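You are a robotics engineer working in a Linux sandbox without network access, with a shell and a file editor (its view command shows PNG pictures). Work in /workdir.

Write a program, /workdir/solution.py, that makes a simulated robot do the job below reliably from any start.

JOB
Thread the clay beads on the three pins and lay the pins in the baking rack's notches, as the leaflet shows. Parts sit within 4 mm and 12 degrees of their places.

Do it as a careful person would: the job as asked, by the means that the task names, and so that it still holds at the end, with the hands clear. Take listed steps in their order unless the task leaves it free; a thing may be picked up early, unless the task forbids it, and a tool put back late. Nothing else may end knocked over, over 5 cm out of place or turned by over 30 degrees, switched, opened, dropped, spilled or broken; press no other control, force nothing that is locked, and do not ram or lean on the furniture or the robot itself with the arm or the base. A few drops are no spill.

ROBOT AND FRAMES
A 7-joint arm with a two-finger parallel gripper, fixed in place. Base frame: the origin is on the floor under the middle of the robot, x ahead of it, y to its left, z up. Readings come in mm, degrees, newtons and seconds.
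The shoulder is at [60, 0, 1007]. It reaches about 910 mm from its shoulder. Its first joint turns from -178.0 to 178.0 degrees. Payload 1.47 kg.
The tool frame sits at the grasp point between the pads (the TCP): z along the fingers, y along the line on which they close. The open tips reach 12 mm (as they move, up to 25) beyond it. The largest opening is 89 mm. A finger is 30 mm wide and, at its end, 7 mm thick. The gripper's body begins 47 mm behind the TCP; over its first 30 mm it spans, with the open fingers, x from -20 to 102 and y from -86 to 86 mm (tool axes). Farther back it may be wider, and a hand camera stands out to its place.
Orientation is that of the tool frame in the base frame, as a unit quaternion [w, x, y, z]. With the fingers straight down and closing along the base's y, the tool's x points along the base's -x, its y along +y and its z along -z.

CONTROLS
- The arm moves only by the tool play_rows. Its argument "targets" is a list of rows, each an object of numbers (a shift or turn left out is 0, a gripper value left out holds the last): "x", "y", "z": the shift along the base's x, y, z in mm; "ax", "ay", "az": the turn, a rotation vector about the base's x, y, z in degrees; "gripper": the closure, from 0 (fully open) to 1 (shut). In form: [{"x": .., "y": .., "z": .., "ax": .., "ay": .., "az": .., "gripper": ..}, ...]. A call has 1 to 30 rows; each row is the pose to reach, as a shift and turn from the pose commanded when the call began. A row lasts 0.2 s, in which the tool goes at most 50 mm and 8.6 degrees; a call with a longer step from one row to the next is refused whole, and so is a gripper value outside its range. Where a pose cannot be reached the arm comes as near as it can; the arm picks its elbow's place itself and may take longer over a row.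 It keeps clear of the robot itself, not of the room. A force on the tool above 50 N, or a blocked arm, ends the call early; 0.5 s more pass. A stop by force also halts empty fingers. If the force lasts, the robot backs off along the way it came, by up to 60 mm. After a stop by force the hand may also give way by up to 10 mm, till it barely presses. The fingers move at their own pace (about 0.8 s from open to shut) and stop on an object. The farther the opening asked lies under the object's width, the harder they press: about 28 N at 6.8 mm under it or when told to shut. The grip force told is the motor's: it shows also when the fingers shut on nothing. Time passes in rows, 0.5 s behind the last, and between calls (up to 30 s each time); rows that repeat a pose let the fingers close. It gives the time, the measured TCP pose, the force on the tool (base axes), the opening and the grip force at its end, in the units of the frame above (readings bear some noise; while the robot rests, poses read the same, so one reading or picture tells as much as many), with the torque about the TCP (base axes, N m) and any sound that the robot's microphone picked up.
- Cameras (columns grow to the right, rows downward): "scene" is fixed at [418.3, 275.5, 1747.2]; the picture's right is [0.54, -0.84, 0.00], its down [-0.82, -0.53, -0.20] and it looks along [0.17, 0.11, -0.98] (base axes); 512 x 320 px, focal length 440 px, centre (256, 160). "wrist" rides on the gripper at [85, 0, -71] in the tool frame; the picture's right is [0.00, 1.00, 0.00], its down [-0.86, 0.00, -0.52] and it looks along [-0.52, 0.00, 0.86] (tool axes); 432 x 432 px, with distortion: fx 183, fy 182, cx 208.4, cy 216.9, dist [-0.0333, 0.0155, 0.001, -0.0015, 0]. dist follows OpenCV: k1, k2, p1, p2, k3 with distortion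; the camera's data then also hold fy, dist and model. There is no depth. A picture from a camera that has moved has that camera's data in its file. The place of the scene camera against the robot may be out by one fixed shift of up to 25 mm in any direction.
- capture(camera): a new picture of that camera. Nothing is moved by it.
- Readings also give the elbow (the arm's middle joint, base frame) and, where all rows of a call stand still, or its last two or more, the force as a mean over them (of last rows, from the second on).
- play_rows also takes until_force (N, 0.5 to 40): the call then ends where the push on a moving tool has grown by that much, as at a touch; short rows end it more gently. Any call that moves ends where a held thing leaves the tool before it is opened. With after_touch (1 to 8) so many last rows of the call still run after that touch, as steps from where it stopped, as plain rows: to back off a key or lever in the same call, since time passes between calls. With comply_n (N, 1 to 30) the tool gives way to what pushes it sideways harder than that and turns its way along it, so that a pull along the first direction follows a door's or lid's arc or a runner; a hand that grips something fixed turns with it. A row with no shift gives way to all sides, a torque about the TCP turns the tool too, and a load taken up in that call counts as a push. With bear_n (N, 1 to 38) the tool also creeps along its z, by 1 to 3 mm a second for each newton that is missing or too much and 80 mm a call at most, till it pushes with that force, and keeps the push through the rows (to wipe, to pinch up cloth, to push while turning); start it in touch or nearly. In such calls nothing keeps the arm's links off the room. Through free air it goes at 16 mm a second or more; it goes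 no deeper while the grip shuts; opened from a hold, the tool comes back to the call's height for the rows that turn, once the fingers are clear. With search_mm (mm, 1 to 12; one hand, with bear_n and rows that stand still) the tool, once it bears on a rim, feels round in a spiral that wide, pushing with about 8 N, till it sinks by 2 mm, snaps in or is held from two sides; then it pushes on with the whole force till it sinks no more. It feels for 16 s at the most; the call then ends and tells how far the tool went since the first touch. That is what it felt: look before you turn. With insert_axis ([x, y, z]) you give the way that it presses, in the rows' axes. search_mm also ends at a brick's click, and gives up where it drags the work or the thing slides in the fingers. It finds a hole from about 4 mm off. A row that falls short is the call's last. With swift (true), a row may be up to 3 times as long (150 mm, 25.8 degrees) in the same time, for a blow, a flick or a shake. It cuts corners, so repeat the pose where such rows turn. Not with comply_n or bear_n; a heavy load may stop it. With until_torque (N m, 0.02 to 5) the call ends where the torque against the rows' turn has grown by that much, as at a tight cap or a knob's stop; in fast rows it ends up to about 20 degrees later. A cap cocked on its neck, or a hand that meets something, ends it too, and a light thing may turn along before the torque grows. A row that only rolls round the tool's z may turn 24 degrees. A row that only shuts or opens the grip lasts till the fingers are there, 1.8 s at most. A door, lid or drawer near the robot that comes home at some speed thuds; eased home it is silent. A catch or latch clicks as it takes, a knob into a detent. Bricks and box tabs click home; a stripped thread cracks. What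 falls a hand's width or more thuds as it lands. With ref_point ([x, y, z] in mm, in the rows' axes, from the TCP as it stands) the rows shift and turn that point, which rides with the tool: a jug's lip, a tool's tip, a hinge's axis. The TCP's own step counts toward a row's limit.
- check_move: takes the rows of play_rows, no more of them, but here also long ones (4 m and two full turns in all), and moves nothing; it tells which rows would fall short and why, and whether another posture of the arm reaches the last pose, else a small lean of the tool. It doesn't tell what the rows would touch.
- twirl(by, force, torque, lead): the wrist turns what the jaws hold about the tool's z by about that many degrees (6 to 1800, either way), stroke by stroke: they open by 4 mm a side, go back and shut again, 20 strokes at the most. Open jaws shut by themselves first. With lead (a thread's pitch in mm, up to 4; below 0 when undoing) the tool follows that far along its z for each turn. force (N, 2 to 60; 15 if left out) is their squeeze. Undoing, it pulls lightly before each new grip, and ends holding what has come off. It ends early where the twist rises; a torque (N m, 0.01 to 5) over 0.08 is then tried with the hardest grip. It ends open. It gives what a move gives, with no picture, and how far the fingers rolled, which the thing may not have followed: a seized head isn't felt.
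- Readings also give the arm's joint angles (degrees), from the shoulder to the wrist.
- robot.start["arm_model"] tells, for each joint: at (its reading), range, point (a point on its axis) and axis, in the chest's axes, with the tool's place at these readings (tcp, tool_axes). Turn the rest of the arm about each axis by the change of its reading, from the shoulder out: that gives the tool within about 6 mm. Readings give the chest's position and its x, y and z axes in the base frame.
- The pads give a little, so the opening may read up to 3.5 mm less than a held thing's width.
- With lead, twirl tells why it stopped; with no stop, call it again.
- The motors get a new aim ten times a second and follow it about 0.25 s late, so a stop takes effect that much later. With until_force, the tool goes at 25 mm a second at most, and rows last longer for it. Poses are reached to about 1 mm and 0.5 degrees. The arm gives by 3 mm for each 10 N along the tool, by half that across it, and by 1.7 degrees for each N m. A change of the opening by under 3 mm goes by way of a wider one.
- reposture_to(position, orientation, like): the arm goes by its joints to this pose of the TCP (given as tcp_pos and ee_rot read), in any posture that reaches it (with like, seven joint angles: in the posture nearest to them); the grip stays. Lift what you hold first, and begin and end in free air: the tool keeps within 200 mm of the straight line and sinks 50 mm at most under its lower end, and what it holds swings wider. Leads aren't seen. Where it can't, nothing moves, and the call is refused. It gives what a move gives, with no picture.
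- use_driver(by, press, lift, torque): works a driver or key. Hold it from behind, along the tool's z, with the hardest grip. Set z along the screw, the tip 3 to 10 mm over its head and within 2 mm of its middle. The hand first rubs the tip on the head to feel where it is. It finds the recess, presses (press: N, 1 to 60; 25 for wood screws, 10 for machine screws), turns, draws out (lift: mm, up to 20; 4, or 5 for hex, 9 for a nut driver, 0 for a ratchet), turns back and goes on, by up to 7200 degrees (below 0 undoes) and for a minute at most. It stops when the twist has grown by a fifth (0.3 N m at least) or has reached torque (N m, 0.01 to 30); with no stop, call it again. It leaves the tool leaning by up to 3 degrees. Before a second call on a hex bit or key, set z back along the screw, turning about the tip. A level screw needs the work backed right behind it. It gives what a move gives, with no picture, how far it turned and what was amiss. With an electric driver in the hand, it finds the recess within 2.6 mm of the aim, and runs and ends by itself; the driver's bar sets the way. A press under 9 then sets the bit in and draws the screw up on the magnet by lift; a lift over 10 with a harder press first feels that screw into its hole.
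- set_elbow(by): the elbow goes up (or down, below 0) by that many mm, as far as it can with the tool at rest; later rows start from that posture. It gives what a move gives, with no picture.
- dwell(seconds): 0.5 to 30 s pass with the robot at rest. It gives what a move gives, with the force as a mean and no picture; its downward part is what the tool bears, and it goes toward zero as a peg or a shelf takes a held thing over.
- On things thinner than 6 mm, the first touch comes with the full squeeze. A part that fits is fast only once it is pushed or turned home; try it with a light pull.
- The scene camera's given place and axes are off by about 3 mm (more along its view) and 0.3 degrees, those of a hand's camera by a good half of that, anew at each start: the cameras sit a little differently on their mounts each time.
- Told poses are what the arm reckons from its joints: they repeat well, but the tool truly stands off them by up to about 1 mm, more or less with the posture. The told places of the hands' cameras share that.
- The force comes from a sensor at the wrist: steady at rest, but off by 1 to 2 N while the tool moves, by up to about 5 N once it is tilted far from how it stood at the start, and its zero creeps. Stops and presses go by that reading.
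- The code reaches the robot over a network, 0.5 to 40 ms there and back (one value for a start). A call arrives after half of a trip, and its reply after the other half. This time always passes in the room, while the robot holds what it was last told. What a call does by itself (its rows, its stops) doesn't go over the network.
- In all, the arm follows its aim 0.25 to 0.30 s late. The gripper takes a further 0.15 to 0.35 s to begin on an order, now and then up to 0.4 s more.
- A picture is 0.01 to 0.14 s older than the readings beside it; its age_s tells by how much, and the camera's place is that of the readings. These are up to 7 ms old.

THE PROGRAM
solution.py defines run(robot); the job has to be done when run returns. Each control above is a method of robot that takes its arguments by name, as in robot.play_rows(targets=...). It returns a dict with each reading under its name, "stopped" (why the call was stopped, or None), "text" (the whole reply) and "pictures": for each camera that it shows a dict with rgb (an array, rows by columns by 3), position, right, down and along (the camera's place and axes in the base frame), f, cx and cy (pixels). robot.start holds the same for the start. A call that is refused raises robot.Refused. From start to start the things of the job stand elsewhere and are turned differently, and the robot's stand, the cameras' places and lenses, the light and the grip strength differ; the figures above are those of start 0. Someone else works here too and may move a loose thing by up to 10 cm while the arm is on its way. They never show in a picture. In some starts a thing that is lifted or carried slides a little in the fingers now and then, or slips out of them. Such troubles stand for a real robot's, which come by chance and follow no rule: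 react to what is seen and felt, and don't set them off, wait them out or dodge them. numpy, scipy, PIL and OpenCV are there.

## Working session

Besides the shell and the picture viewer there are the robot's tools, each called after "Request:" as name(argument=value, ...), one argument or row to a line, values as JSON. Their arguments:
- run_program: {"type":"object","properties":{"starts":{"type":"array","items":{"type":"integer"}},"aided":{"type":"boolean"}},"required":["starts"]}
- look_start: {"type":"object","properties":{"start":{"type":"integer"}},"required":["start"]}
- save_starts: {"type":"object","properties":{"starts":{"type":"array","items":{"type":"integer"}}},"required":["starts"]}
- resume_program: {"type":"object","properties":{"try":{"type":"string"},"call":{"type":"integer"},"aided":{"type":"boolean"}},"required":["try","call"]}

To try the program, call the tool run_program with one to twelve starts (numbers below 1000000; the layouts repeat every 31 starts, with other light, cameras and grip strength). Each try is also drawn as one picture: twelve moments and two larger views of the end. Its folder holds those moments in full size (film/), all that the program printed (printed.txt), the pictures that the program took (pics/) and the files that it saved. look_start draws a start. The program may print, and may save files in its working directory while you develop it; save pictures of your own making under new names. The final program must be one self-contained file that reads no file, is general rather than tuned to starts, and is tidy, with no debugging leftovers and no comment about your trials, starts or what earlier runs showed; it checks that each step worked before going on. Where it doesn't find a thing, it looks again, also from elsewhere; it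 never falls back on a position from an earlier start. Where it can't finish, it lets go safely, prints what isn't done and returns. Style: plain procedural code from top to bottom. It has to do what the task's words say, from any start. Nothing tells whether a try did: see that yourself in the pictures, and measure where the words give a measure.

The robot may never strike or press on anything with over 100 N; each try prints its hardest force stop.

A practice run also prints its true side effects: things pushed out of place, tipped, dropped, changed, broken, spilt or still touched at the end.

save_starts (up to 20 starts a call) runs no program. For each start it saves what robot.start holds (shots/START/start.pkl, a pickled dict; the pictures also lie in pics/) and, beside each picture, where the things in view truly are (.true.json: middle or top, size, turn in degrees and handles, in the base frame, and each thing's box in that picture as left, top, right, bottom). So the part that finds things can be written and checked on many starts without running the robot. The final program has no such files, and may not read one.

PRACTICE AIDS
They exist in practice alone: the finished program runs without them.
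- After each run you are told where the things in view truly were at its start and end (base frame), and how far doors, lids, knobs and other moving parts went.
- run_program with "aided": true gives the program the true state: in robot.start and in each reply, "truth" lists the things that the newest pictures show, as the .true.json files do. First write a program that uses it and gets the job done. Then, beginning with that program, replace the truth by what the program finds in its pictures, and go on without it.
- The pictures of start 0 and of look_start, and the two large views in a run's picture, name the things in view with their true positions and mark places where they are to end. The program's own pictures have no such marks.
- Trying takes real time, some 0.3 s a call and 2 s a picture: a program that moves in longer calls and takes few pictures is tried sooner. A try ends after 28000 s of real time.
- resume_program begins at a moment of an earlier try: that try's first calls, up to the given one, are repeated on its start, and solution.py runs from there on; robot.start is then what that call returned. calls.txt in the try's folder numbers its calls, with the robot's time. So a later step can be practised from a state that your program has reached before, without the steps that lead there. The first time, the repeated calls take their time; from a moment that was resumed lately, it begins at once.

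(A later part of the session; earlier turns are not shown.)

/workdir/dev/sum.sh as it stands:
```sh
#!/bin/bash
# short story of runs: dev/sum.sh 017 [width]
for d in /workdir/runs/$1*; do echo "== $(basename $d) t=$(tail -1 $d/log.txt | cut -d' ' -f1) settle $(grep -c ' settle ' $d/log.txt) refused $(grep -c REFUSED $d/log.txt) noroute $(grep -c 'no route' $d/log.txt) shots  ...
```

Request:
run_program(
  starts=[1,5,6,7,8,11,13,14,17,18,19,21],
  aided=true,
)

```text
start 1: the program ran to its end; ended at 523 s after 412 calls; force stops 0; side effects: none; picture: runs/020_start1/film.png
truly, at the start (base frame, mm): steel baking rack middle [619.0, -270.0, 763.0], turned -97.0 degrees; baking pin middle [617.0, -144.0, 818.0], turned -80.0 degrees; red clay bead middle [492.0, -302.0, 750.0], turned -164.0 degrees; white clay bead middle [677.0, -382.0, 750.0], turned 3.0 degrees; red clay bead middle [378.0, -309.0, 750.0], turned 95.0 degrees; baking pin middle [667.0, -135.0, 818.0], turned -80.0 degrees; blue clay bead middle [416.0, -548.0, 750.0], turned -122.0 degrees; yellow clay bead middle [520.0, -455.0, 750.0], turned -159.0 degrees; green clay bead middle [744.0, -336.0, 750.0], turned -97.0 degrees; baking pin middle [716.0, -126.0, 818.0], turned -80.0 degrees; orange clay bead middle [667.0, -508.0, 750.0], turned 27.0 degrees; purple clay bead middle [611.0, -403.0, 750.0], turned 48.0 degrees; white clay bead middle [500.0, -387.0, 750.0], turned 2.0 degrees
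truly, at the end (base frame, mm): steel baking rack middle [619.0, -269.0, 763.0], turned -97.0 degrees; baking pin middle [671.0, -263.0, 774.0], turned 173.0 degrees; red clay bead middle [572.0, -242.0, 773.0], turned 173.0 degrees; white clay bead middle [667.0, -299.0, 773.0], turned 173.0 degrees; red clay bead middle [567.0, -287.0, 773.0], turned -7.0 degrees; baking pin middle [621.0, -258.0, 774.0], turned 173.0 degrees; blue clay bead middle [622.0, -249.0, 773.0], turned 173.0 degrees; yellow clay bead middle [619.0, -273.0, 773.0], turned 173.0 degrees; green clay bead middle [617.0, -293.0, 773.0], turned 173.0 degrees; baking pin middle [572.0, -251.0, 774.0], turned 173.0 degrees; orange clay bead middle [672.0, -255.0, 773.0], turned -7.0 degrees; purple clay bead middle [669.0, -280.0, 773.0], turned -7.0 degrees; white clay bead middle [569.0, -268.0, 773.0], turned 173.0 degrees; drilled pin block middle [667.0, -135.0, 754.0], turned -79.0 degrees; medium red clay log middle [625.0, 58.0, 760.0], turned 40.0 degrees
Done: the pin with orange, purple, white in its notches
Done: the pin with blue, yellow, green in its notches
Done: the pin with red, white, red in its notches

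start 5: the program ran to its end; ended at 573 s after 424 calls; force stops 0; side effects: none; picture: runs/020_start5/film.png
truly, at the start (base frame, mm): steel baking rack middle [606.0, -107.0, 763.0], turned 72.0 degrees; baking pin middle [605.0, 48.0, 818.0], turned -103.0 degrees; red clay bead middle [770.0, -226.0, 750.0], turned -129.0 degrees; white clay bead middle [642.0, -365.0, 750.0], turned 3.0 degrees; red clay bead middle [783.0, -112.0, 750.0], turned -130.0 degrees; baking pin middle [653.0, 37.0, 818.0], turned -103.0 degrees; blue clay bead middle [618.0, -325.0, 750.0], turned -136.0 degrees; yellow clay bead middle [437.0, -168.0, 750.0], turned -92.0 degrees; green clay bead middle [739.0, -159.0, 750.0], turned 164.0 degrees; baking pin middle [702.0, 25.0, 818.0], turned -103.0 degrees; orange clay bead middle [686.0, -225.0, 750.0], turned 58.0 degrees; purple clay bead middle [561.0, -212.0, 750.0], turned 47.0 degrees; white clay bead middle [679.0, -314.0, 750.0], turned 0.0 degrees; drilled pin block middle [653.0, 37.0, 754.0], turned -103.0 degrees
truly, at the end (base frame, mm): steel baking rack middle [606.0, -109.0, 763.0], turned 72.0 degrees; baking pin middle [555.0, -104.0, 774.0], turned -18.0 degrees; red clay bead middle [647.0, -145.0, 773.0], turned -18.0 degrees; white clay bead middle [566.0, -71.0, 773.0], turned -18.0 degrees; red clay bead middle [661.0, -103.0, 773.0], turned -18.0 degrees; baking pin middle [603.0, -120.0, 774.0], turned -18.0 degrees; blue clay bead middle [600.0, -129.0, 773.0], turned -18.0 degrees; yellow clay bead middle [607.0, -106.0, 773.0], turned -18.0 degrees; green clay bead middle [614.0, -87.0, 773.0], turned 162.0 degrees; baking pin middle [650.0, -137.0, 774.0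], turned -18.0 degrees; orange clay bead middle [552.0, -113.0, 773.0], turned 161.0 degrees; purple clay bead middle [560.0, -90.0, 773.0], turned 161.0 degrees; white clay bead middle [655.0, -122.0, 773.0], turned -18.0 degrees; drilled pin block middle [653.0, 37.0, 754.0], turned -103.0 degrees
Done: the pin with orange, purple, white in its notches
Done: the pin with blue, yellow, green in its notches
Done: the pin with red, white, red in its notches

start 6: the program ran to its end; ended at 574 s after 450 calls; force stops 0; side effects: none; picture: runs/020_start6/film.png
truly, at the start (base frame, mm): steel baking rack middle [608.0, -221.0, 763.0], turned 167.0 degrees; baking pin middle [579.0, -73.0, 818.0], turned -63.0 degrees; red clay bead middle [464.0, -132.0, 750.0], turned 34.0 degrees; white clay bead middle [580.0, -348.0, 750.0], turned -153.0 degrees; red clay bead middle [376.0, -121.0, 750.0], turned -92.0 degrees; baking pin middle [624.0, -50.0, 818.0], turned -63.0 degrees; blue clay bead middle [485.0, -233.0, 750.0], turned 92.0 degrees; yellow clay bead middle [419.0, -309.0, 750.0], turned 94.0 degrees; green clay bead middle [562.0, -412.0, 750.0], turned -140.0 degrees; baking pin middle [668.0, -28.0, 818.0], turned -63.0 degrees; orange clay bead middle [640.0, -385.0, 750.0], turned 150.0 degrees; purple clay bead middle [505.0, -45.0, 750.0], turned -18.0 degrees; white clay bead middle [502.0, -333.0, 750.0], turned -40.0 degrees; drilled pin block middle [624.0, -50.0, 754.0], turned -63.0 degrees; medium red clay log middle [625.0, 158.0, 760.0], turned 40.0 degrees; dark green clay log middle [541.0, 209.0, 760.0], turned -110.0 degrees
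truly, at the end (base frame, mm): steel baking rack middle [609.0, -221.0, 763.0], turned 167.0 degrees; baking pin middle [610.0, -273.0, 774.0], turned 77.0 degrees; red clay bead middle [640.0, -178.0, 773.0], turned -103.0 degrees; white clay bead middle [617.0, -172.0, 773.0], turned 77.0 degrees; red clay bead middle [598.0, -168.0, 773.0], turned 78.0 degrees; baking pin middle [621.0, -225.0, 774.0], turned 77.0 degrees; blue clay bead middle [630.0, -227.0, 773.0], turned -103.0 degrees; yellow clay bead middle [606.0, -221.0, 773.0], turned -102.0 degrees; green clay bead middle [587.0, -217.0, 773.0], turned 77.0 degrees; baking pin middle [632.0, -176.0, 774.0], turned 77.0 degrees; orange clay bead middle [618.0, -275.0, 773.0], turned -103.0 degrees; purple clay bead middle [595.0, -270.0, 773.0], turned -103.0 degrees; white clay bead middle [575.0, -265.0, 773.0], turned 77.0 degrees; drilled pin block middle [624.0, -50.0, 754.0], turned -63.0 degrees; bead leaflet middle [853.0, -146.0, 873.0], turned -89.0 degrees; medium red clay log middle [625.0, 158.0, 760.0], turned 40.0 degrees
Done: the pin with orange, purple, white in its notches
Done: the pin with blue, yellow, green in its notches
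Done: the pin with red, white, red in its notches

start 7: the program ran to its end; ended at 579 s after 437 calls; force stops 0; side effects: none; picture: runs/020_start7/film.png
truly, at the start (base frame, mm): steel baking rack middle [581.0, -122.0, 763.0], turned -179.0 degrees; baking pin middle [564.0, 58.0, 818.0], turned -96.0 degrees; red clay bead middle [394.0, -242.0, 750.0], turned -105.0 degrees; white clay bead middle [669.0, -282.0, 750.0], turned -77.0 degrees; red clay bead middle [433.0, -162.0, 750.0], turned 39.0 degrees; baking pin middle [614.0, 53.0, 818.0], turned -96.0 degrees; blue clay bead middle [680.0, -58.0, 750.0], turned 54.0 degrees; yellow clay bead middle [664.0, -351.0, 750.0], turned 110.0 degrees; green clay bead middle [533.0, -289.0, 750.0], turned 176.0 degrees; baking pin middle [664.0, 48.0, 818.0], turned -96.0 degrees; orange clay bead middle [605.0, -432.0, 750.0], turned -49.0 degrees; purple clay bead middle [607.0, -274.0, 750.0], turned -25.0 degrees; white clay bead middle [693.0, -124.0, 750.0], turned -134.0 degrees; drilled pin block middle [614.0, 53.0, 754.0], turned -96.0 degrees; medium red clay log middle [625.0, 208.0, 760.0], turned 40.0 degrees; dark green clay log middle [541.0, 259.0, 760.0], turned -110.0 degrees
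truly, at the end (base frame, mm): steel baking rack middle [583.0, -122.0, 763.0], turned -180.0 degrees; baking pin middle [595.0, -172.0, 774.0], turned 91.0 degrees; red clay bead middle [559.0, -72.0, 773.0], turned 91.0 degrees; white clay bead middle [560.0, -172.0, 773.0], turned 91.0 degrees; red clay bead middle [603.0, -72.0, 773.0], turned -90.0 degrees; baking pin middle [595.0, -122.0, 774.0], turned 91.0 degrees; blue clay bead middle [604.0, -122.0, 773.0], turned 91.0 degrees; yellow clay bead middle [580.0, -122.0, 773.0], turned -89.0 degrees; green clay bead middle [560.0, -122.0, 773.0], turned -89.0 degrees; baking pin middle [594.0, -72.0, 774.0], turned 90.0 degrees; orange clay bead middle [604.0, -172.0, 773.0], turned 91.0 degrees; purple clay bead middle [580.0, -172.0, 773.0], turned 91.0 degrees; white clay bead middle [579.0, -72.0, 773.0], turned 91.0 degrees; drilled pin block middle [614.0, 53.0, 754.0], turned -96.0 degrees; bead leaflet middle [867.0, -178.0, 873.0], turned -90.0 degrees
Done: the pin with orange, purple, white in its notches
Done: the pin with blue, yellow, green in its notches
Done: the pin with red, white, red in its notches

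start 8: the program ran to its end; ended at 579 s after 417 calls; force stops 0; side effects: none; picture: runs/020_start8/film.png
truly, at the start (base frame, mm): steel baking rack middle [685.0, -131.0, 763.0], turned -77.0 degrees; baking pin middle [615.0, 2.0, 818.0], turned -64.0 degrees; red clay bead middle [629.0, -279.0, 750.0], turned -46.0 degrees; white clay bead middle [611.0, -340.0, 750.0], turned 152.0 degrees; red clay bead middle [805.0, -341.0, 750.0], turned 101.0 degrees; baking pin middle [660.0, 24.0, 818.0], turned -64.0 degrees; blue clay bead middle [698.0, -438.0, 750.0], turned 19.0 degrees; yellow clay bead middle [679.0, -290.0, 750.0], turned -84.0 degrees; green clay bead middle [600.0, -226.0, 750.0], turned -174.0 degrees; baking pin middle [705.0, 45.0, 818.0], turned -64.0 degrees; orange clay bead middle [730.0, -230.0, 750.0], turned 22.0 degrees; purple clay bead middle [493.0, -261.0, 750.0], turned -67.0 degrees; white clay bead middle [490.0, -178.0, 750.0], turned 132.0 degrees; dark green clay log middle [591.0, 259.0, 760.0], turned -110.0 degrees; drilled pin block middle [660.0, 24.0, 754.0], turned -64.0 degrees; medium red clay log middle [675.0, 208.0, 760.0], turned 40.0 degrees
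truly, at the end (base frame, mm): steel baking rack middle [685.0, -131.0, 763.0], turned -77.0 degrees; baking pin middle [731.0, -109.0, 774.0], turned -167.0 degrees; red clay bead middle [632.0, -122.0, 773.0], turned -167.0 degrees; white clay bead middle [739.0, -143.0, 773.0], turned 13.0 degrees; red clay bead middle [642.0, -165.0, 773.0], turned 13.0 degrees; baking pin middle [682.0, -120.0, 774.0], turned -167.0 degrees; blue clay bead middle [680.0, -112.0, 773.0], turned 13.0 degrees; yellow clay bead middle [686.0, -135.0, 773.0], turned -167.0 degrees; green clay bead middle [690.0, -154.0, 773.0], turned 13.0 degrees; baking pin middle [634.0, -130.0, 774.0], turned -167.0 degrees; orange clay bead middle [730.0, -100.0, 773.0], turned 13.0 degrees; purple clay bead middle [735.0, -123.0, 773.0], turned -167.0 degrees; white clay bead middle [637.0, -145.0, 773.0], turned 13.0 degrees; drilled pin block middle [660.0, 24.0, 754.0], turned -64.0 degrees; bead leaflet middle [907.0, -86.0, 873.0], turned -91.0 degrees
Done: the pin with orange, purple, white in its notches
Done: the pin with blue, yellow, green in its notches
Done: the pin with red, white, red in its notches

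start 11: the program ran to its end; ended at 579 s after 435 calls; force stops 0; side effects: none; picture: runs/020_start11/film.png
truly, at the start (base frame, mm): steel baking rack middle [607.0, -209.0, 763.0], turned -99.0 degrees; baking pin middle [618.0, -10.0, 818.0], turned -72.0 degrees; red clay bead middle [515.0, -438.0, 750.0], turned 153.0 degrees; white clay bead middle [470.0, -281.0, 750.0], turned 63.0 degrees; red clay bead middle [706.0, -356.0, 750.0], turned 38.0 degrees; baking pin middle [665.0, 5.0, 818.0], turned -72.0 degrees; blue clay bead middle [741.0, -169.0, 750.0], turned 108.0 degrees; yellow clay bead middle [467.0, -192.0, 750.0], turned 151.0 degrees; green clay bead middle [542.0, -382.0, 750.0], turned -146.0 degrees; baking pin middle [713.0, 20.0, 818.0], turned -72.0 degrees; orange clay bead middle [493.0, -92.0, 750.0], turned -31.0 degrees; purple clay bead middle [613.0, -451.0, 750.0], turned -36.0 degrees; white clay bead middle [634.0, -91.0, 750.0], turned -173.0 degrees; drilled pin block middle [665.0, 5.0, 754.0], turned -72.0 degrees; medium red clay log middle [625.0, 158.0, 760.0], turned 40.0 degrees; dark green clay log middle [541.0, 209.0, 760.0], turned -110.0 degrees
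truly, at the end (base frame, mm): steel baking rack middle [607.0, -208.0, 763.0], turned -99.0 degrees; baking pin middle [659.0, -204.0, 774.0], turned 171.0 degrees; red clay bead middle [561.0, -180.0, 773.0], turned -9.0 degrees; white clay bead middle [558.0, -204.0, 773.0], turned -9.0 degrees; red clay bead middle [555.0, -224.0, 773.0], turned -9.0 degrees; baking pin middle [609.0, -196.0, 774.0], turned 171.0 degrees; blue clay bead middle [610.0, -187.0, 773.0], turned -9.0 degrees; yellow clay bead middle [607.0, -211.0, 773.0], turned 171.0 degrees; green clay bead middle [604.0, -231.0, 773.0], turned 171.0 degrees; baking pin middle [560.0, -189.0, 774.0], turned 171.0 degrees; orange clay bead middle [660.0, -195.0, 773.0], turned 171.0 degrees; purple clay bead middle [656.0, -219.0, 773.0], turned 171.0 degrees; white clay bead middle [653.0, -239.0, 773.0], turned -9.0 degrees; drilled pin block middle [665.0, 5.0, 754.0], turned -72.0 degrees; bead leaflet middle [879.0, -217.0, 873.0], turned -89.0 degrees; medium red clay log middle [625.0, 158.0, 760.0], turned 40.0 degrees
Done: the pin with orange, purple, white in its notches
Done: the pin with blue, yellow, green in its notches
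Done: the pin with red, white, red in its notches

start 13: the program ran to its end; ended at 578 s after 428 calls; force stops 0; side effects: none; picture: runs/020_start13/film.png
truly, at the start (base frame, mm): steel baking rack middle [622.0, -185.0, 763.0], turned -90.0 degrees; baking pin middle [591.0, -40.0, 818.0], turned -78.0 degrees; red clay bead middle [572.0, -275.0, 750.0], turned 120.0 degrees; white clay bead middle [426.0, -413.0, 750.0], turned 87.0 degrees; red clay bead middle [700.0, -508.0, 750.0], turned 55.0 degrees; baking pin middle [640.0, -30.0, 818.0], turned -78.0 degrees; blue clay bead middle [470.0, -157.0, 750.0], turned -120.0 degrees; yellow clay bead middle [523.0, -90.0, 750.0], turned 30.0 degrees; green clay bead middle [574.0, -109.0, 750.0], turned -168.0 degrees; baking pin middle [689.0, -20.0, 818.0], turned -78.0 degrees; orange clay bead middle [631.0, -358.0, 750.0], turned 174.0 degrees; purple clay bead middle [566.0, -359.0, 750.0], turned -30.0 degrees; white clay bead middle [508.0, -412.0, 750.0], turned 33.0 degrees
truly, at the end (base frame, mm): steel baking rack middle [622.0, -184.0, 763.0], turned -90.0 degrees; baking pin middle [672.0, -172.0, 774.0], turned -180.0 degrees; red clay bead middle [572.0, -163.0, 773.0], turned 0.0 degrees; white clay bead middle [572.0, -187.0, 773.0], turned 0.0 degrees; red clay bead middle [572.0, -207.0, 773.0], turned 0.0 degrees; baking pin middle [622.0, -172.0, 774.0], turned -180.0 degrees; blue clay bead middle [622.0, -163.0, 773.0], turned -180.0 degrees; yellow clay bead middle [622.0, -188.0, 773.0], turned 0.0 degrees; green clay bead middle [622.0, -208.0, 773.0], turned -180.0 degrees; baking pin middle [572.0, -172.0, 774.0], turned 180.0 degrees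; orange clay bead middle [672.0, -163.0, 773.0], turned -180.0 degrees; purple clay bead middle [672.0, -187.0, 773.0], turned -180.0 degrees; white clay bead middle [672.0, -207.0, 773.0], turned 0.0 degrees; drilled pin block middle [640.0, -30.0, 754.0], turned -78.0 degrees; bead leaflet middle [875.0, -179.0, 873.0], turned -87.0 degrees; medium red clay log middle [625.0, 157.0, 760.0], turned 40.0 degrees
Done: the pin with orange, purple, white in its notches
Done: the pin with blue, yellow, green in its notches
Done: the pin with red, white, red in its notches

start 14: the program ran to its end; ended at 592 s after 443 calls; force stops 0; side effects: none; picture: runs/020_start14/film.png
truly, at the start (base frame, mm): steel baking rack middle [616.0, -213.0, 763.0], turned 87.0 degrees; baking pin middle [587.0, 52.0, 818.0], turned -96.0 degrees; red clay bead middle [408.0, -80.0, 750.0], turned 83.0 degrees; white clay bead middle [652.0, -340.0, 750.0], turned 121.0 degrees; red clay bead middle [483.0, -146.0, 750.0], turned 136.0 degrees; baking pin middle [637.0, 47.0, 818.0], turned -96.0 degrees; blue clay bead middle [480.0, -225.0, 750.0], turned 101.0 degrees; yellow clay bead middle [598.0, -325.0, 750.0], turned 16.0 degrees; green clay bead middle [611.0, -75.0, 750.0], turned 69.0 degrees; baking pin middle [686.0, 41.0, 818.0], turned -96.0 degrees; orange clay bead middle [619.0, -116.0, 750.0], turned 178.0 degrees; purple clay bead middle [450.0, -418.0, 750.0], turned 85.0 degrees; white clay bead middle [738.0, -120.0, 750.0], turned -83.0 degrees
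truly, at the end (base frame, mm): steel baking rack middle [596.0, -193.0, 763.0], turned 80.0 degrees; baking pin middle [545.0, -196.0, 774.0], turned -10.0 degrees; red clay bead middle [641.0, -222.0, 773.0], turned 169.0 degrees; white clay bead middle [646.0, -199.0, 773.0], turned 170.0 degrees; red clay bead middle [649.0, -179.0, 773.0], turned 169.0 degrees; baking pin middle [594.0, -205.0, 774.0], turned -10.0 degrees; blue clay bead middle [592.0, -213.0, 773.0], turned 170.0 degrees; yellow clay bead middle [596.0, -189.0, 773.0], turned -10.0 degrees; green clay bead middle [600.0, -170.0, 773.0], turned -10.0 degrees; baking pin middle [643.0, -213.0, 774.0], turned -10.0 degrees; orange clay bead middle [544.0, -205.0, 773.0], turned -10.0 degrees; purple clay bead middle [548.0, -182.0, 773.0], turned 171.0 degrees; white clay bead middle [551.0, -162.0, 773.0], turned -10.0 degrees; drilled pin block middle [637.0, 47.0, 754.0], turned -96.0 degrees; bead leaflet middle [873.0, -142.0, 873.0], turned -91.0 degrees
Done: the pin with orange, purple, white in its notches
Done: the pin with blue, yellow, green in its notches
Done: the pin with red, white, red in its notches

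start 17: the program ran to its end; ended at 701 s after 521 calls; force stops 0; side effects: none; picture: runs/020_start17/film.png
truly, at the start (base frame, mm): steel baking rack middle [623.0, -230.0, 763.0], turned -97.0 degrees; baking pin middle [626.0, -15.0, 818.0], turned -71.0 degrees; red clay bead middle [410.0, -349.0, 750.0], turned 58.0 degrees; white clay bead middle [563.0, -407.0, 750.0], turned 52.0 degrees; red clay bead middle [446.0, -145.0, 750.0], turned -158.0 degrees; baking pin middle [673.0, 2.0, 818.0], turned -71.0 degrees; blue clay bead middle [628.0, -122.0, 750.0], turned -165.0 degrees; yellow clay bead middle [500.0, -170.0, 750.0], turned -144.0 degrees; green clay bead middle [670.0, -370.0, 750.0], turned -124.0 degrees; baking pin middle [721.0, 18.0, 818.0], turned -71.0 degrees; orange clay bead middle [528.0, -109.0, 750.0], turned 17.0 degrees; purple clay bead middle [611.0, -356.0, 750.0], turned -7.0 degrees; white clay bead middle [641.0, -433.0, 750.0], turned 35.0 degrees; drilled pin block middle [673.0, 2.0, 754.0], turned -71.0 degrees; medium red clay log middle [625.0, 158.0, 760.0], turned 40.0 degrees; dark green clay log middle [541.0, 209.0, 760.0], turned -110.0 degrees
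truly, at the end (base frame, mm): steel baking rack middle [622.0, -227.0, 763.0], turned -98.0 degrees; baking pin middle [674.0, -222.0, 774.0], turned 172.0 degrees; red clay bead middle [570.0, -245.0, 773.0], turned -8.0 degrees; white clay bead middle [669.0, -257.0, 773.0], turned -8.0 degrees; red clay bead middle [576.0, -200.0, 773.0], turned -8.0 degrees; baking pin middle [624.0, -215.0, 774.0], turned 172.0 degrees; blue clay bead middle [625.0, -206.0, 773.0], turned -8.0 degrees; yellow clay bead middle [622.0, -231.0, 773.0], turned 172.0 degrees; green clay bead middle [619.0, -251.0, 773.0], turned 172.0 degrees; baking pin middle [575.0, -209.0, 774.0], turned 172.0 degrees; orange clay bead middle [675.0, -213.0, 773.0], turned 172.0 degrees; purple clay bead middle [671.0, -237.0, 773.0], turned 172.0 degrees; white clay bead middle [572.0, -225.0, 773.0], turned -8.0 degrees; drilled pin block middle [673.0, 2.0, 754.0], turned -71.0 degrees; bead leaflet middle [873.0, -208.0, 873.0], turned -90.0 degrees; medium red clay log middle [625.0, 158.0, 760.0], turned 40.0 degrees
Done: the pin with orange, purple, white in its notches
Done: the pin with blue, yellow, green in its notches
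Done: the pin with red, white, red in its notches

start 18: the program ran to its end; ended at 549 s after 405 calls; force stops 0; side effects: none; picture: runs/020_start18/film.png
truly, at the start (base frame, mm): steel baking rack middle [647.0, -199.0, 763.0], turned -115.0 degrees; baking pin middle [454.0, -46.0, 818.0], turned -71.0 degrees; red clay bead middle [711.0, -400.0, 750.0], turned -62.0 degrees; white clay bead middle [655.0, -335.0, 750.0], turned 63.0 degrees; red clay bead middle [486.0, -356.0, 750.0], turned -28.0 degrees; baking pin middle [501.0, -30.0, 818.0], turned -71.0 degrees; blue clay bead middle [459.0, -178.0, 750.0], turned -115.0 degrees; yellow clay bead middle [511.0, -174.0, 750.0], turned -97.0 degrees; green clay bead middle [614.0, -457.0, 750.0], turned -154.0 degrees; baking pin middle [548.0, -13.0, 818.0], turned -71.0 degrees; orange clay bead middle [415.0, -249.0, 750.0], turned 69.0 degrees; purple clay bead middle [519.0, -411.0, 750.0], turned -75.0 degrees; white clay bead middle [744.0, -450.0, 750.0], turned 69.0 degrees; dark green clay log middle [541.0, 209.0, 760.0], turned -110.0 degrees; drilled pin block middle [501.0, -30.0, 754.0], turned -71.0 degrees; small red clay log middle [512.0, 308.0, 760.0], turned -35.0 degrees
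truly, at the end (base frame, mm): steel baking rack middle [648.0, -197.0, 763.0], turned -115.0 degrees; baking pin middle [698.0, -207.0, 774.0], turned 156.0 degrees; red clay bead middle [611.0, -157.0, 773.0], turned 155.0 degrees; white clay bead middle [683.0, -240.0, 773.0], turned -25.0 degrees; red clay bead middle [593.0, -198.0, 773.0], turned 155.0 degrees; baking pin middle [653.0, -186.0, 774.0], turned 155.0 degrees; blue clay bead middle [657.0, -178.0, 773.0], turned 155.0 degrees; yellow clay bead middle [646.0, -200.0, 773.0], turned 155.0 degrees; green clay bead middle [638.0, -218.0, 773.0], turned 155.0 degrees; baking pin middle [608.0, -166.0, 774.0], turned 155.0 degrees; orange clay bead middle [702.0, -199.0, 773.0], turned -24.0 degrees; purple clay bead middle [692.0, -222.0, 773.0], turned 155.0 degrees; white clay bead middle [601.0, -179.0, 773.0], turned -25.0 degrees; drilled pin block middle [501.0, -30.0, 754.0], turned -71.0 degrees; bead leaflet middle [876.0, -185.0, 873.0], turned -90.0 degrees; medium red clay log middle [625.0, 158.0, 760.0], turned 40.0 degrees
Done: the pin with orange, purple, white in its notches
Done: the pin with blue, yellow, green in its notches
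Done: the pin with red, white, red in its notches

start 19: the program ran to its end; ended at 572 s after 424 calls; force stops 0; side effects: none; picture: runs/020_start19/film.png
truly, at the start (base frame, mm): steel baking rack middle [501.0, -54.0, 763.0], turned 92.0 degrees; baking pin middle [512.0, 70.0, 818.0], turned -100.0 degrees; red clay bead middle [658.0, -333.0, 750.0], turned -96.0 degrees; white clay bead middle [493.0, -256.0, 750.0], turned -169.0 degrees; red clay bead middle [611.0, -146.0, 750.0], turned 140.0 degrees; baking pin middle [561.0, 61.0, 818.0], turned -100.0 degrees; blue clay bead middle [652.0, -260.0, 750.0], turned 145.0 degrees; yellow clay bead middle [662.0, -118.0, 750.0], turned 88.0 degrees; green clay bead middle [581.0, -222.0, 750.0], turned 160.0 degrees; baking pin middle [610.0, 52.0, 818.0], turned -100.0 degrees; orange clay bead middle [495.0, -168.0, 750.0], turned 99.0 degrees; purple clay bead middle [597.0, -324.0, 750.0], turned -155.0 degrees; white clay bead middle [447.0, -176.0, 750.0], turned 36.0 degrees; drilled pin block middle [561.0, 61.0, 754.0], turned -100.0 degrees; dark green clay log middle [541.0, 309.0, 760.0], turned -110.0 degrees; medium red clay log middle [625.0, 258.0, 760.0], turned 40.0 degrees
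truly, at the end (base frame, mm): steel baking rack middle [501.0, -54.0, 763.0], turned 92.0 degrees; baking pin middle [451.0, -67.0, 774.0], turned 2.0 degrees; red clay bead middle [549.0, -28.0, 773.0], turned 2.0 degrees; white clay bead middle [450.0, -32.0, 773.0], turned -178.0 degrees; red clay bead middle [551.0, -72.0, 773.0], turned -178.0 degrees; baking pin middle [501.0, -65.0, 774.0], turned 2.0 degrees; blue clay bead middle [501.0, -74.0, 773.0], turned -178.0 degrees; yellow clay bead middle [500.0, -50.0, 773.0], turned -178.0 degrees; green clay bead middle [499.0, -30.0, 773.0], turned -178.0 degrees; baking pin middle [551.0, -63.0, 774.0], turned 2.0 degrees; orange clay bead middle [451.0, -76.0, 773.0], turned -178.0 degrees; purple clay bead middle [450.0, -52.0, 773.0], turned 2.0 degrees; white clay bead middle [550.0, -48.0, 773.0], turned 2.0 degrees; drilled pin block middle [561.0, 61.0, 754.0], turned -100.0 degrees; bead leaflet middle [811.0, -26.0, 873.0], turned -90.0 degrees
Done: the pin with orange, purple, white in its notches
Done: the pin with blue, yellow, green in its notches
Done: the pin with red, white, red in its notches

start 21: the program ran to its end; ended at 574 s after 434 calls; force stops 0; side effects: none; picture: runs/020_start21/film.png
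truly, at the start (base frame, mm): steel baking rack middle [694.0, -27.0, 763.0], turned -83.0 degrees; baking pin middle [555.0, 132.0, 818.0], turned -80.0 degrees; red clay bead middle [648.0, -223.0, 750.0], turned 100.0 degrees; white clay bead middle [697.0, -200.0, 750.0], turned 64.0 degrees; red clay bead middle [560.0, -138.0, 750.0], turned 160.0 degrees; baking pin middle [604.0, 140.0, 818.0], turned -80.0 degrees; blue clay bead middle [540.0, -276.0, 750.0], turned 144.0 degrees; yellow clay bead middle [706.0, -140.0, 750.0], turned -4.0 degrees; green clay bead middle [537.0, -177.0, 750.0], turned 12.0 degrees; baking pin middle [653.0, 149.0, 818.0], turned -80.0 degrees; orange clay bead middle [673.0, -307.0, 750.0], turned -113.0 degrees; purple clay bead middle [514.0, -130.0, 750.0], turned 104.0 degrees; white clay bead middle [528.0, -3.0, 750.0], turned 105.0 degrees
truly, at the end (base frame, mm): steel baking rack middle [694.0, -27.0, 763.0], turned -83.0 degrees; baking pin middle [741.0, -10.0, 774.0], turned -173.0 degrees; red clay bead middle [646.0, -58.0, 773.0], turned 6.0 degrees; white clay bead middle [745.0, -45.0, 773.0], turned 7.0 degrees; red clay bead middle [641.0, -14.0, 773.0], turned 6.0 degrees; baking pin middle [692.0, -16.0, 774.0], turned -174.0 degrees; blue clay bead middle [691.0, -8.0, 773.0], turned 6.0 degrees; yellow clay bead middle [694.0, -31.0, 773.0], turned -174.0 degrees; green clay bead middle [696.0, -51.0, 773.0], turned 6.0 degrees; baking pin middle [642.0, -23.0, 774.0], turned -174.0 degrees; orange clay bead middle [740.0, -1.0, 773.0], turned -174.0 degrees; purple clay bead middle [743.0, -25.0, 773.0], turned 7.0 degrees; white clay bead middle [644.0, -38.0, 773.0], turned 6.0 degrees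; drilled pin block middle [604.0, 140.0, 754.0], turned -80.0 degrees; bead leaflet middle [915.0, -62.0, 873.0], turned -91.0 degrees
Done: the pin with orange, purple, white in its notches
Done: the pin with blue, yellow, green in its notches
Done: the pin with red, white, red in its notches
```

```bash
cd /workdir; dev/sum.sh 020 150; grep -h -E " over " runs/020*/log.txt | cut -d' ' -f4-8 | paste - - - ; echo; grep -h " held " runs/01[789]*/log.txt runs/020*/log.txt | python -c "
import sys,re,numpy as np
R=[]
for l in sys.stdin:
    n=[float(x) for x in re.findall(r'-?\d+\.?\d*',l)]
    if len(n)>=9: R.append(n)
R=np.array(R); print(len(R)); print('clear min',np.sort(R[:,4])[:8]); print('err xy',np.sort(np.hypot(R[:,5],R[:,6]))[-10:]); print('err z',np.sort(R[:,7])[[0,1,2,3,4,5,-3,-2,-1]]); print('tilt',np.sort(R[:,8])[-25:])"
```

```text
== 020_start1 t=523 settle 4 refused 22 noroute 1 shots 70 slides 3
523 JUDGE OK 2.61
== 020_start11 t=579 settle 3 refused 24 noroute 2 shots 74 slides 4
296 GONE green [542.4, -380.5, 750.0]
579 JUDGE OK 1.74
== 020_start13 t=578 settle 7 refused 15 noroute 0 shots 73 slides 4
578 JUDGE OK 1.50
== 020_start14 t=592 settle 3 refused 18 noroute 3 shots 77 slides 3
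271 GONE green [611.2, -75.0, 750.0]
310 MOVED rack [-14.7, 19.5, -7.5] 0.25 err [19.6, -19.9, 7.1]
313 FOUND rack [595.8, -192.7, 79.9] err [-0.2, 0.3, -0.1]
340 SLIPPED pin time_s: 340.0 | tcp_pos: [613.1, 46.0, 966.6] | ee_rot: [-0.025, 0.793, 0.034, 0.608] | contact_force: [0.7, 0.0, -0.3] | wrist_torque
592 JUDGE OK 1.81
== 020_start17 t=700 settle 7 refused 12 noroute 0 shots 90 slides 5
89 NOT THREADED -5.92
104 NOT THREADED -6.05
113 EARLY STOP -4.11 57.00
113 NOT THREADED 61.11
129 NOT THREADED -5.92
145 NOT THREADED -5.95
154 EARLY STOP -3.71 57.00
154 NOT THREADED 60.71
161 PUT DOWN
175 SEARCH purple
700 JUDGE OK 2.49
== 020_start18 t=549 settle 4 refused 5 noroute 6 shots 70 slides 3
549 JUDGE OK 1.92
== 020_start19 t=572 settle 1 refused 7 noroute 2 shots 76 slides 3
38 MISSED
164 SLIPPED pin time_s: 164.0 | tcp_pos: [488.4, 72.6, 966.1] | ee_rot: [0.032, 0.793, -0.04, 0.607] | contact_force: [1.0, 0.5, 0.7] | wrist_torque: 
572 JUDGE OK 2.29
== 020_start21 t=574 settle 3 refused 8 noroute 0 shots 76 slides 5
574 JUDGE OK 2.92
== 020_start5 t=573 settle 3 refused 11 noroute 0 shots 73 slides 4
573 JUDGE OK 2.07
== 020_start6 t=574 settle 2 refused 33 noroute 2 shots 73 slides 3
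574 JUDGE OK 2.57
== 020_start7 t=579 settle 0 refused 13 noroute 0 shots 73 slides 3
579 JUDGE OK 2.00
== 020_start8 t=579 settle 3 refused 6 noroute 0 shots 73 slides 4
579 JUDGE OK 1.93
[0.3, 0.3, -1.0] tilt 89	[0.4, 0.3, -1.0] tilt 89	[-0.1, 1.3, 4.0] tilt 86
[-0.1, -0.7, -1.0] tilt 90	[-0.8, -0.6, -1.0] tilt 90	[-0.7, 0.9, 0.0] tilt 90
[0.4, -0.4, 1.0] tilt 90	[-0.3, 0.1, 0.0] tilt 90	[-1.2, -1.4, 1.0] tilt 89
[-0.1, -0.5, 0.0] tilt 90	[0.4, -0.7, 1.0] tilt 90	[-0.4, -0.6, 1.0] tilt 90
[0.4, 0.8, 3.0] tilt 87	[-0.3, -1.6, 0.0] tilt 90	[0.2, 1.1, 0.0] tilt 90
[0.1, 0.2, 0.0] tilt 89	[-0.4, 0.2, 0.0] tilt 90	[-0.2, -0.5, 0.0] tilt 90
[0.3, -0.9, 1.0] tilt 90	[-0.8, -1.1, 0.0] tilt 89	[0.3, -1.4, 1.0] tilt 89
[-0.0, 0.9, 1.0] tilt 89	[0.1, 0.9, 2.0] tilt 89	[0.6, 1.2, 1.0] tilt 90
[1.1, 0.4, -1.0] tilt 90	[-0.2, -1.6, 0.0] tilt 90	[-0.1, -1.4, 0.0] tilt 90
[-0.3, -0.3, 0.0] tilt 89	[-0.2, -0.6, 0.0] tilt 89	[0.4, 0.5, -1.0] tilt 90
[0.3, -1.1, 0.0] tilt 90	[0.5, -0.2, 0.0] tilt 90	[0.3, -0.0, 1.0] tilt 89
[1.5, -0.1, 1.0] tilt 89	[-0.4, -0.3, 3.0] tilt 88	[-0.2, -0.8, -1.0] tilt 89
[0.2, -1.5, -2.0] tilt 90	[-0.8, -1.8, 2.0] tilt 86	
Traceback (most recent call last):
  File "<string>", line 7, in <module>
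    R=np.array(R); print(len(R)); print('clear min',np.sort(R[:,4])[:8]); print('err xy',np.sort(np.hypot(R[:,5],R[:,6]))[-10:]); print('err z',np.sort(R[:,7])[[0,1,2,3,4,5,-3,-2,-1]]); print('tilt',np.sort(R[:,8])[-25:])
ValueError: setting an array element with a sequence. The requested array has an inhomogeneous shape after 1 dimensions. The detected shape was (257,) + inhomogeneous part.
```

```bash
cd /workdir && awk '$1>=28 && $1<=195' runs/020_start17/log.txt | grep -v -E " leg | still | REFUSED " | cut -c1-210 | sed -n 1,62p
```

```text
32 grip 38.00 38.10 0.00 [0.1, -0.4, -0.3]
34 at [521.9, -107.0, 820.3, -13.0, 45.0, 0.0] [-0.0, 0.4, -0.3, 0.1, 0.0, 0.3] [-10.0, 16.0, -3.0, 158.0, -2.0, -39.0, 2.0] [0.4, -0.5, 0.5] 38.10 
34 reached [521.9, -107.0, 770.3, -13.0, 45.0, 0.0] 21.42
35 shot 5 fetch_bead<add_bead
35 bead orange 1.99 [-0.4, 0.7, -0.0] err [0.4, 1.1, 0.0] tilt 0
37 at [521.5, -106.3, 795.3, -13.0, 45.0, 0.0] [-0.0, 0.3, 0.3, -0.1, 0.1, 0.2] [-13.0, 23.0, -1.0, 156.0, -1.0, -44.0, 1.0] [0.4, -0.4, 0.7] 38.10 
39 at [521.5, -106.3, 770.3, -13.0, 45.0, 0.0] [-0.0, 0.2, 0.5, 0.1, 0.2, -0.1] [-12.0, 29.0, -1.0, 154.0, -0.0, -49.0, 0.0] [0.4, 0.0, 0.3] 38.10 
40 grip 0.00 19.90 27.60 [0.4, -0.4, 0.4]
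41 at [521.5, -106.3, 820.3, -13.0, 45.0, 0.0] [-0.9, 0.0, -0.9, 0.0, -0.3, 0.0] [-12.0, 16.0, -1.0, 158.0, -0.0, -39.0, 0.0] [0.3, -0.4, 0.0] 19.90 
42 at [556.4, 27.1, 813.1, -13.6, 28.7, 10.9] [-0.4, -0.4, -0.2, -0.0, 0.0, 0.0] [-3.0, 13.0, 2.0, 147.0, -16.0, -10.0, 32.0] [0.0, 0.7, 0.2] 19.90 
44 at [562.1, 79.8, 837.3, -23.4, 23.9, 2.8] [0.0, -0.1, -0.3, -0.1, 0.0, -0.0] [9.0, 10.0, -0.0, 136.0, -40.0, 16.0, 70.0] [0.0, -0.2, 0.0] 19.90 
46 at [602.1, 72.9, 931.3, -41.5, 45.0, 0.0] [0.0, 0.2, 0.5, 0.0, -0.1, -0.0] [22.0, 7.0, -3.0, 125.0, -64.0, 42.0, 107.0] [0.5, -0.3, -0.5] 19.90 
46 reached [622.0, -9.8, 906.3, -41.5, 45.0, 0.0] 16.46
47 shot 6 sight_pin<thread_bead
48 at [537.5, -0.2, 931.3, -41.5, 45.0, 0.0] [-0.3, 0.6, -0.5, 0.1, -0.2, -0.1] [17.0, -7.0, -7.0, 141.0, -71.0, 36.0, 107.0] [0.6, -0.2, -0.2] 19.90 
49 shot 7 sight_pin<thread_bead
49 wire [0.2, -0.9, 0.0] 0.22 err [1.4, 0.4, 0.0] tilt 0
49 held [-0.3, 0.0, -0.3] 1.61 err [0.5, 1.0, 0.1] tilt 0
51 at [622.4, -10.2, 924.3, -41.5, 45.0, 0.0] [0.1, -0.4, -0.4, 0.1, -0.2, -0.1] [15.0, 8.0, -9.0, 125.0, -69.0, 32.0, 103.0] [0.5, 0.0, -0.4] 19.90 
55 at [622.4, -10.2, 836.3, -41.5, 45.0, 0.0] [0.1, -0.4, -0.2, 0.1, 0.1, 0.3] [13.0, 19.0, -8.0, 124.0, -85.0, 29.0, 123.0] [0.5, -0.1, 0.1] 19.90 
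58 SHORT [622.4, -10.2, 823.3, -41.5, 45.0, 0.0] [0.6, 0.0, 5.9, 0.1, 0.1, 0.3] [13.0, 20.0, -8.0, 124.0, -86.0, 28.0, 124.0] [0.3, -0.2, 0.3] 19.90 stopped in row 12: the force on the tool changed by as much 
58 THREAD -0.09
59 grip 38.00 37.50 0.10 [0.3, -0.2, -0.3]
61 at [622.4, -10.2, 931.3, -41.5, 45.0, 0.0] [-0.5, -0.2, 0.3, -0.2, -0.2, -0.3] [12.0, 7.0, -6.0, 125.0, -68.0, 34.0, 102.0] [0.6, -0.5, -0.2] 37.50 
62 grip 38.00 37.50 0.10 [0.7, -0.2, -0.3]
63 at [622.3, -10.3, 1040.0, -41.5, 44.9, -0.1] [0.5, 1.2, 0.4, 0.0, -0.1, -0.2] [12.0, -2.0, -4.0, 120.0, -53.0, 43.0, 84.0] [0.8, -0.2, 0.1] 37.50 
65 at [605.7, -351.5, 820.3, -32.8, 45.0, 0.0] [0.3, 0.4, -0.4, 0.1, 0.0, 0.2] [-33.0, 34.0, -0.0, 121.0, -1.0, -20.0, 1.0] [0.6, 0.2, -0.1] 37.50 
65 reached [605.7, -351.5, 770.3, -32.8, 45.0, 0.0] 15.20
66 shot 8 fetch_bead<add_bead
66 bead purple 1.98 [0.3, 0.5, 0.0] err [0.9, 1.2, 0.0] tilt 0
68 at [606.0, -351.0, 795.3, -32.8, 45.0, 0.0] [-0.2, -0.1, 0.3, -0.1, -0.0, 0.2] [-32.0, 38.0, -0.0, 120.0, -0.0, -23.0, 1.0] [0.3, -0.3, -0.1] 37.50 
70 at [606.0, -351.0, 770.3, -32.8, 45.0, 0.0] [0.4, -0.3, -0.2, -0.1, -0.0, 0.2] [-32.0, 42.0, -0.0, 119.0, -0.0, -26.0, 1.0] [0.3, 0.1, 0.0] 37.50 
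71 grip 0.00 19.90 28.00 [0.2, -0.2, 0.2]
72 at [606.0, -351.0, 820.3, -32.8, 45.0, 0.0] [-0.4, -0.1, -0.7, -0.1, -0.0, 0.2] [-32.0, 34.0, -0.0, 121.0, -1.0, -20.0, 1.0] [0.3, -0.1, -0.2] 19.90 
76 at [602.1, 73.2, 1100.0, -41.4, 45.0, 0.0] [-0.3, 0.1, -0.2, -0.2, 0.2, -0.1] [16.0, -4.0, 4.0, 112.0, -48.0, 58.0, 84.0] [0.7, -0.1, -0.1] 19.60 
77 at [602.1, 73.2, 931.3, -41.4, 45.0, 0.0] [0.0, 0.3, -0.3, -0.1, 0.0, -0.1] [15.0, 7.0, 3.0, 124.0, -65.0, 43.0, 108.0] [0.7, -0.2, -0.2] 19.60 
77 reached [622.0, -9.4, 906.3, -41.4, 45.0, 0.0] 16.47
78 shot 9 sight_pin<thread_bead
80 at [537.5, 0.1, 931.3, -41.4, 45.0, 0.0] [-0.8, 0.1, -1.0, -0.1, 0.0, -0.1] [10.0, -7.0, -1.0, 142.0, -70.0, 36.0, 107.0] [0.4, -0.3, 0.0] 19.60 
81 shot 10 sight_pin<thread_bead
81 wire [0.2, -0.5, 0.0] 0.25 err [1.3, 0.4, 0.0] tilt 0
81 held [-1.6, 0.1, -1.6] 1.62 err [0.8, 0.2, -2.7] tilt 0
83 at [623.7, -11.3, 924.3, -41.4, 45.0, 0.0] [0.6, -0.5, 0.2, -0.1, 0.0, -0.1] [9.0, 8.0, -3.0, 125.0, -70.0, 33.0, 104.0] [0.4, 0.0, 0.0] 19.60 
86 at [623.7, -11.3, 856.3, -41.4, 45.0, 0.0] [0.3, 0.4, 0.3, -0.1, 0.0, -0.1] [12.0, 16.0, -7.0, 125.0, -81.0, 30.0, 118.0] [0.1, 0.0, -0.1] 19.30 
89 at [623.7, -11.3, 843.3, -41.4, 45.0, 0.0] [0.4, 0.2, 0.3, -0.1, 0.0, -0.1] [12.0, 18.0, -8.0, 124.0, -83.0, 29.0, 120.0] [0.6, 0.0, -0.2] 19.30 
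89 NOT THREADED -5.92
91 at [623.7, -11.3, 931.3, -41.4, 45.0, 0.0] [-0.4, 0.3, -0.3, -0.0, -0.0, 0.0] [11.0, 7.0, -6.0, 125.0, -68.0, 33.0, 102.0] [0.5, 0.2, 0.0] 19.30 
92 at [602.0, 73.1, 931.3, -41.4, 45.0, 0.0] [-0.1, 0.1, 0.7, -0.0, 0.0, -0.1] [18.0, 7.0, 0.0, 125.0, -64.0, 43.0, 107.0] [0.5, -0.1, -0.7] 19.30 
92 reached [621.9, -9.6, 906.3, -41.4, 45.0, 0.0] 16.48
93 shot 11 sight_pin<thread_bead
94 at [537.4, -0.0, 931.3, -41.4, 45.0, 0.0] [-0.7, 0.7, -0.5, -0.0, -0.0, 0.0] [14.0, -7.0, -4.0, 142.0, -71.0, 36.0, 107.0] [0.8, 0.1, 0.0] 19.30 
95 shot 12 sight_pin<thread_bead
95 wire [0.4, -1.1, 0.0] 0.29 err [1.6, 0.1, 0.0] tilt 0
95 held [-2.2, 0.0, -2.2] 1.61 err [0.5, 0.2, -5.7] tilt 0
97 at [624.6, -12.3, 924.3, -41.4, 45.0, 0.0] [0.2, -0.4, -0.1, -0.0, 0.0, -0.1] [11.0, 8.0, -6.0, 125.0, -69.0, 33.0, 104.0] [0.2, 0.2, 0.1] 19.30 
100 at [624.6, -12.3, 856.3, -41.4, 45.0, 0.0] [0.3, 0.1, 0.3, -0.0, 0.0, -0.1] [12.0, 17.0, -7.0, 124.0, -81.0, 29.0, 118.0] [0.6, -0.1, -0.1] 19.30 
104 at [624.6, -12.3, 843.3, -41.4, 45.0, 0.0] [0.3, 0.2, -0.2, -0.0, 0.0, -0.1] [12.0, 18.0, -8.0, 124.0, -83.0, 29.0, 120.0] [0.6, 0.1, 0.9] 19.30 
104 NOT THREADED -6.05
106 at [624.6, -12.3, 931.3, -41.4, 45.0, 0.0] [-0.4, -0.4, -0.7, -0.0, 0.0, -0.1] [11.0, 7.0, -6.0, 125.0, -68.0, 33.0, 102.0] [0.5, 0.1, -0.2] 19.30 
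107 at [602.1, 73.0, 931.3, -41.4, 45.0, 0.0] [-0.2, -0.0, -0.1, -0.0, 0.0, -0.1] [18.0, 7.0, 0.0, 125.0, -64.0, 43.0, 108.0] [0.3, 0.4, -0.5] 19.30 
107 reached [622.0, -9.6, 906.3, -41.4, 45.0, 0.0] 16.48
108 shot 13 sight_pin<thread_bead
```

```bash
cd /workdir && for s in 14 19; do grep -B5 -A22 SLIPPED runs/020_start$s/log.txt | grep -E " at | grip |SLIP|wire" | cut -c1-170 | head -6;  grep -A40 SLIPPED runs/020_start$s/log.txt | grep wire; done; grep -B7 -A12 MISSED runs/020_start19/log.txt | grep -v -E " leg | still " | cut -c1-200
```

```text
333 at [573.8, 42.5, 916.9, 4.7, 75.0, 0.0] [0.5, 0.5, 0.5, 0.2, -0.0, -0.0] [5.0, 26.0, -1.0, 153.0, -0.0, -74.0, 0.0] [0.7, 0.1, 0.0] 20.40 
336 at [623.6, 46.6, 891.9, 4.7, 75.0, -0.0] [0.5, -0.4, -0.6, 0.1, -0.0, -0.1] [5.0, 34.0, -0.0, 142.0, -0.0, -71.0, 0.0] [0.6, 0.0, -0.3] 20.40 
338 grip 0.00 3.70 25.30 [0.6, -0.1, -0.3]
340 SLIPPED pin time_s: 340.0 | tcp_pos: [613.1, 46.0, 966.6] | ee_rot: [-0.025, 0.793, 0.034, 0.608] | contact_force: [0.7, 0.0, -0.3] | wrist_torque: [-0.01, -0.05, -0.
341 grip 38.00 38.10 0.20 [0.6, -0.1, -0.2]
344 at [521.1, -226.3, 838.4, -26.1, 11.0, 0.0] [0.3, -0.2, -0.2, 0.2, 0.1, -0.2] [-25.0, 13.0, -2.0, 128.0, 0.0, 28.0, -0.0] [-0.1, 0.2, -0.2] 38.10 
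357 wire [-0.2, 1.1, 0.0] 0.36 err [-0.7, 0.9, 0.0] tilt 0
157 at [449.6, 76.4, 916.9, -6.2, 75.0, 0.0] [-0.1, -0.3, 0.3, -0.3, -0.1, -0.2] [35.0, 22.0, 0.0, 170.0, 41.0, -84.0, 8.0] [1.1, 0.6, 0.5] 19.60 
160 at [499.3, 70.9, 891.9, -6.2, 75.0, 0.0] [-0.0, -0.2, 0.2, -0.1, -0.1, -0.2] [31.0, 30.0, -4.0, 161.0, 32.0, -83.0, 8.0] [1.1, 0.7, 0.4] 19.60 
162 grip 0.00 3.60 25.20 [1.0, 0.4, 0.9]
164 SLIPPED pin time_s: 164.0 | tcp_pos: [488.4, 72.6, 966.1] | ee_rot: [0.032, 0.793, -0.04, 0.607] | contact_force: [1.0, 0.5, 0.7] | wrist_torque: [-0.02, 0.12, -0.09]
166 grip 38.00 38.00 0.10 [1.1, 0.5, 0.6]
169 at [385.1, -100.1, 920.0, -17.1, 11.0, 0.0] [-0.3, -0.8, 0.1, -0.1, 0.0, 0.0] [-16.0, -31.0, -1.0, 157.0, -0.0, 43.0, 0.0] [0.0, -0.3, 0.7] 38.00 
180 wire [0.4, -1.1, 0.0] 0.20 err [-0.0, -0.5, 0.0] tilt 0
32 reached [487.7, -166.1, 770.3, -11.1, 45.0, 0.0] 10.53
33 shot 5 fetch_bead<add_bead
33 bead orange 1.99 [-0.4, -0.7, -0.0] err [-0.7, -0.2, -0.0] tilt 0
35 at [487.3, -166.8, 795.3, -11.1, 45.0, 0.0] [0.5, 0.1, -0.1, 0.1, 0.1, 0.1] [-31.0, 22.0, -1.0, 158.0, -20.0, -45.0, 0.0] [0.7, 0.3, 0.7] 37.60 
36 at [487.3, -166.8, 770.3, -11.1, 45.0, 0.0] [0.1, -0.5, 0.1, 0.1, 0.1, 0.1] [-30.0, 29.0, -1.0, 156.0, -19.0, -50.0, -1.0] [0.7, 0.1, 0.8] 37.60 
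38 grip 0.00 0.00 22.70 [0.6, 0.1, 0.7]
38 MISSED
40 grip 38.00 38.00 0.00 [0.6, 0.0, 0.8]
40 at [487.3, -166.8, 820.3, -11.1, 45.0, 0.0] [-0.7, 0.1, -0.1, 0.1, 0.1, -0.0] [-32.0, 16.0, -0.0, 159.0, -23.0, -40.0, 3.0] [0.5, 0.3, 0.7] 38.00 
41 shot 6 fetch_bead<add_bead
44 at [519.3, -255.2, 820.3, 1.3, 45.0, 0.0] [-0.4, -0.4, -0.2, 0.0, 0.0, -0.1] [-51.0, 28.0, -0.0, 130.0, -75.0, -36.0, 30.0] [0.5, 0.4, 0.7] 38.00 
44 reached [519.3, -255.2, 770.3, 1.3, 45.0, 0.0] 11.40
45 shot 7 fetch_bead<add_bead
45 bead orange 1.98 [-0.2, 0.2, -0.0] err [-0.8, 0.1, 0.0] tilt 0
46 at [519.1, -255.1, 795.3, 1.3, 45.0, 0.0] [-0.5, -0.5, -0.4, 0.0, 0.0, -0.1] [-50.0, 32.0, -1.0, 131.0, -69.0, -37.0, 22.0] [0.5, 0.0, 0.9] 38.00 
48 at [519.1, -255.1, 770.3, 1.3, 45.0, -0.0] [-0.2, -0.0, 0.4, 0.1, 0.0, -0.1] [-49.0, 36.0, -2.0, 131.0, -64.0, -39.0, 16.0] [0.4, 0.4, 0.6] 38.00 
49 grip 0.00 20.00 28.80 [0.6, 0.2, 0.7]
50 at [519.1, -255.1, 820.3, 1.3, 45.0, 0.0] [-0.5, 0.4, -0.1, 0.0, -0.1, -0.1] [-52.0, 28.0, 0.0, 131.0, -76.0, -35.0, 29.0] [0.3, 0.6, 0.8] 20.00 
```

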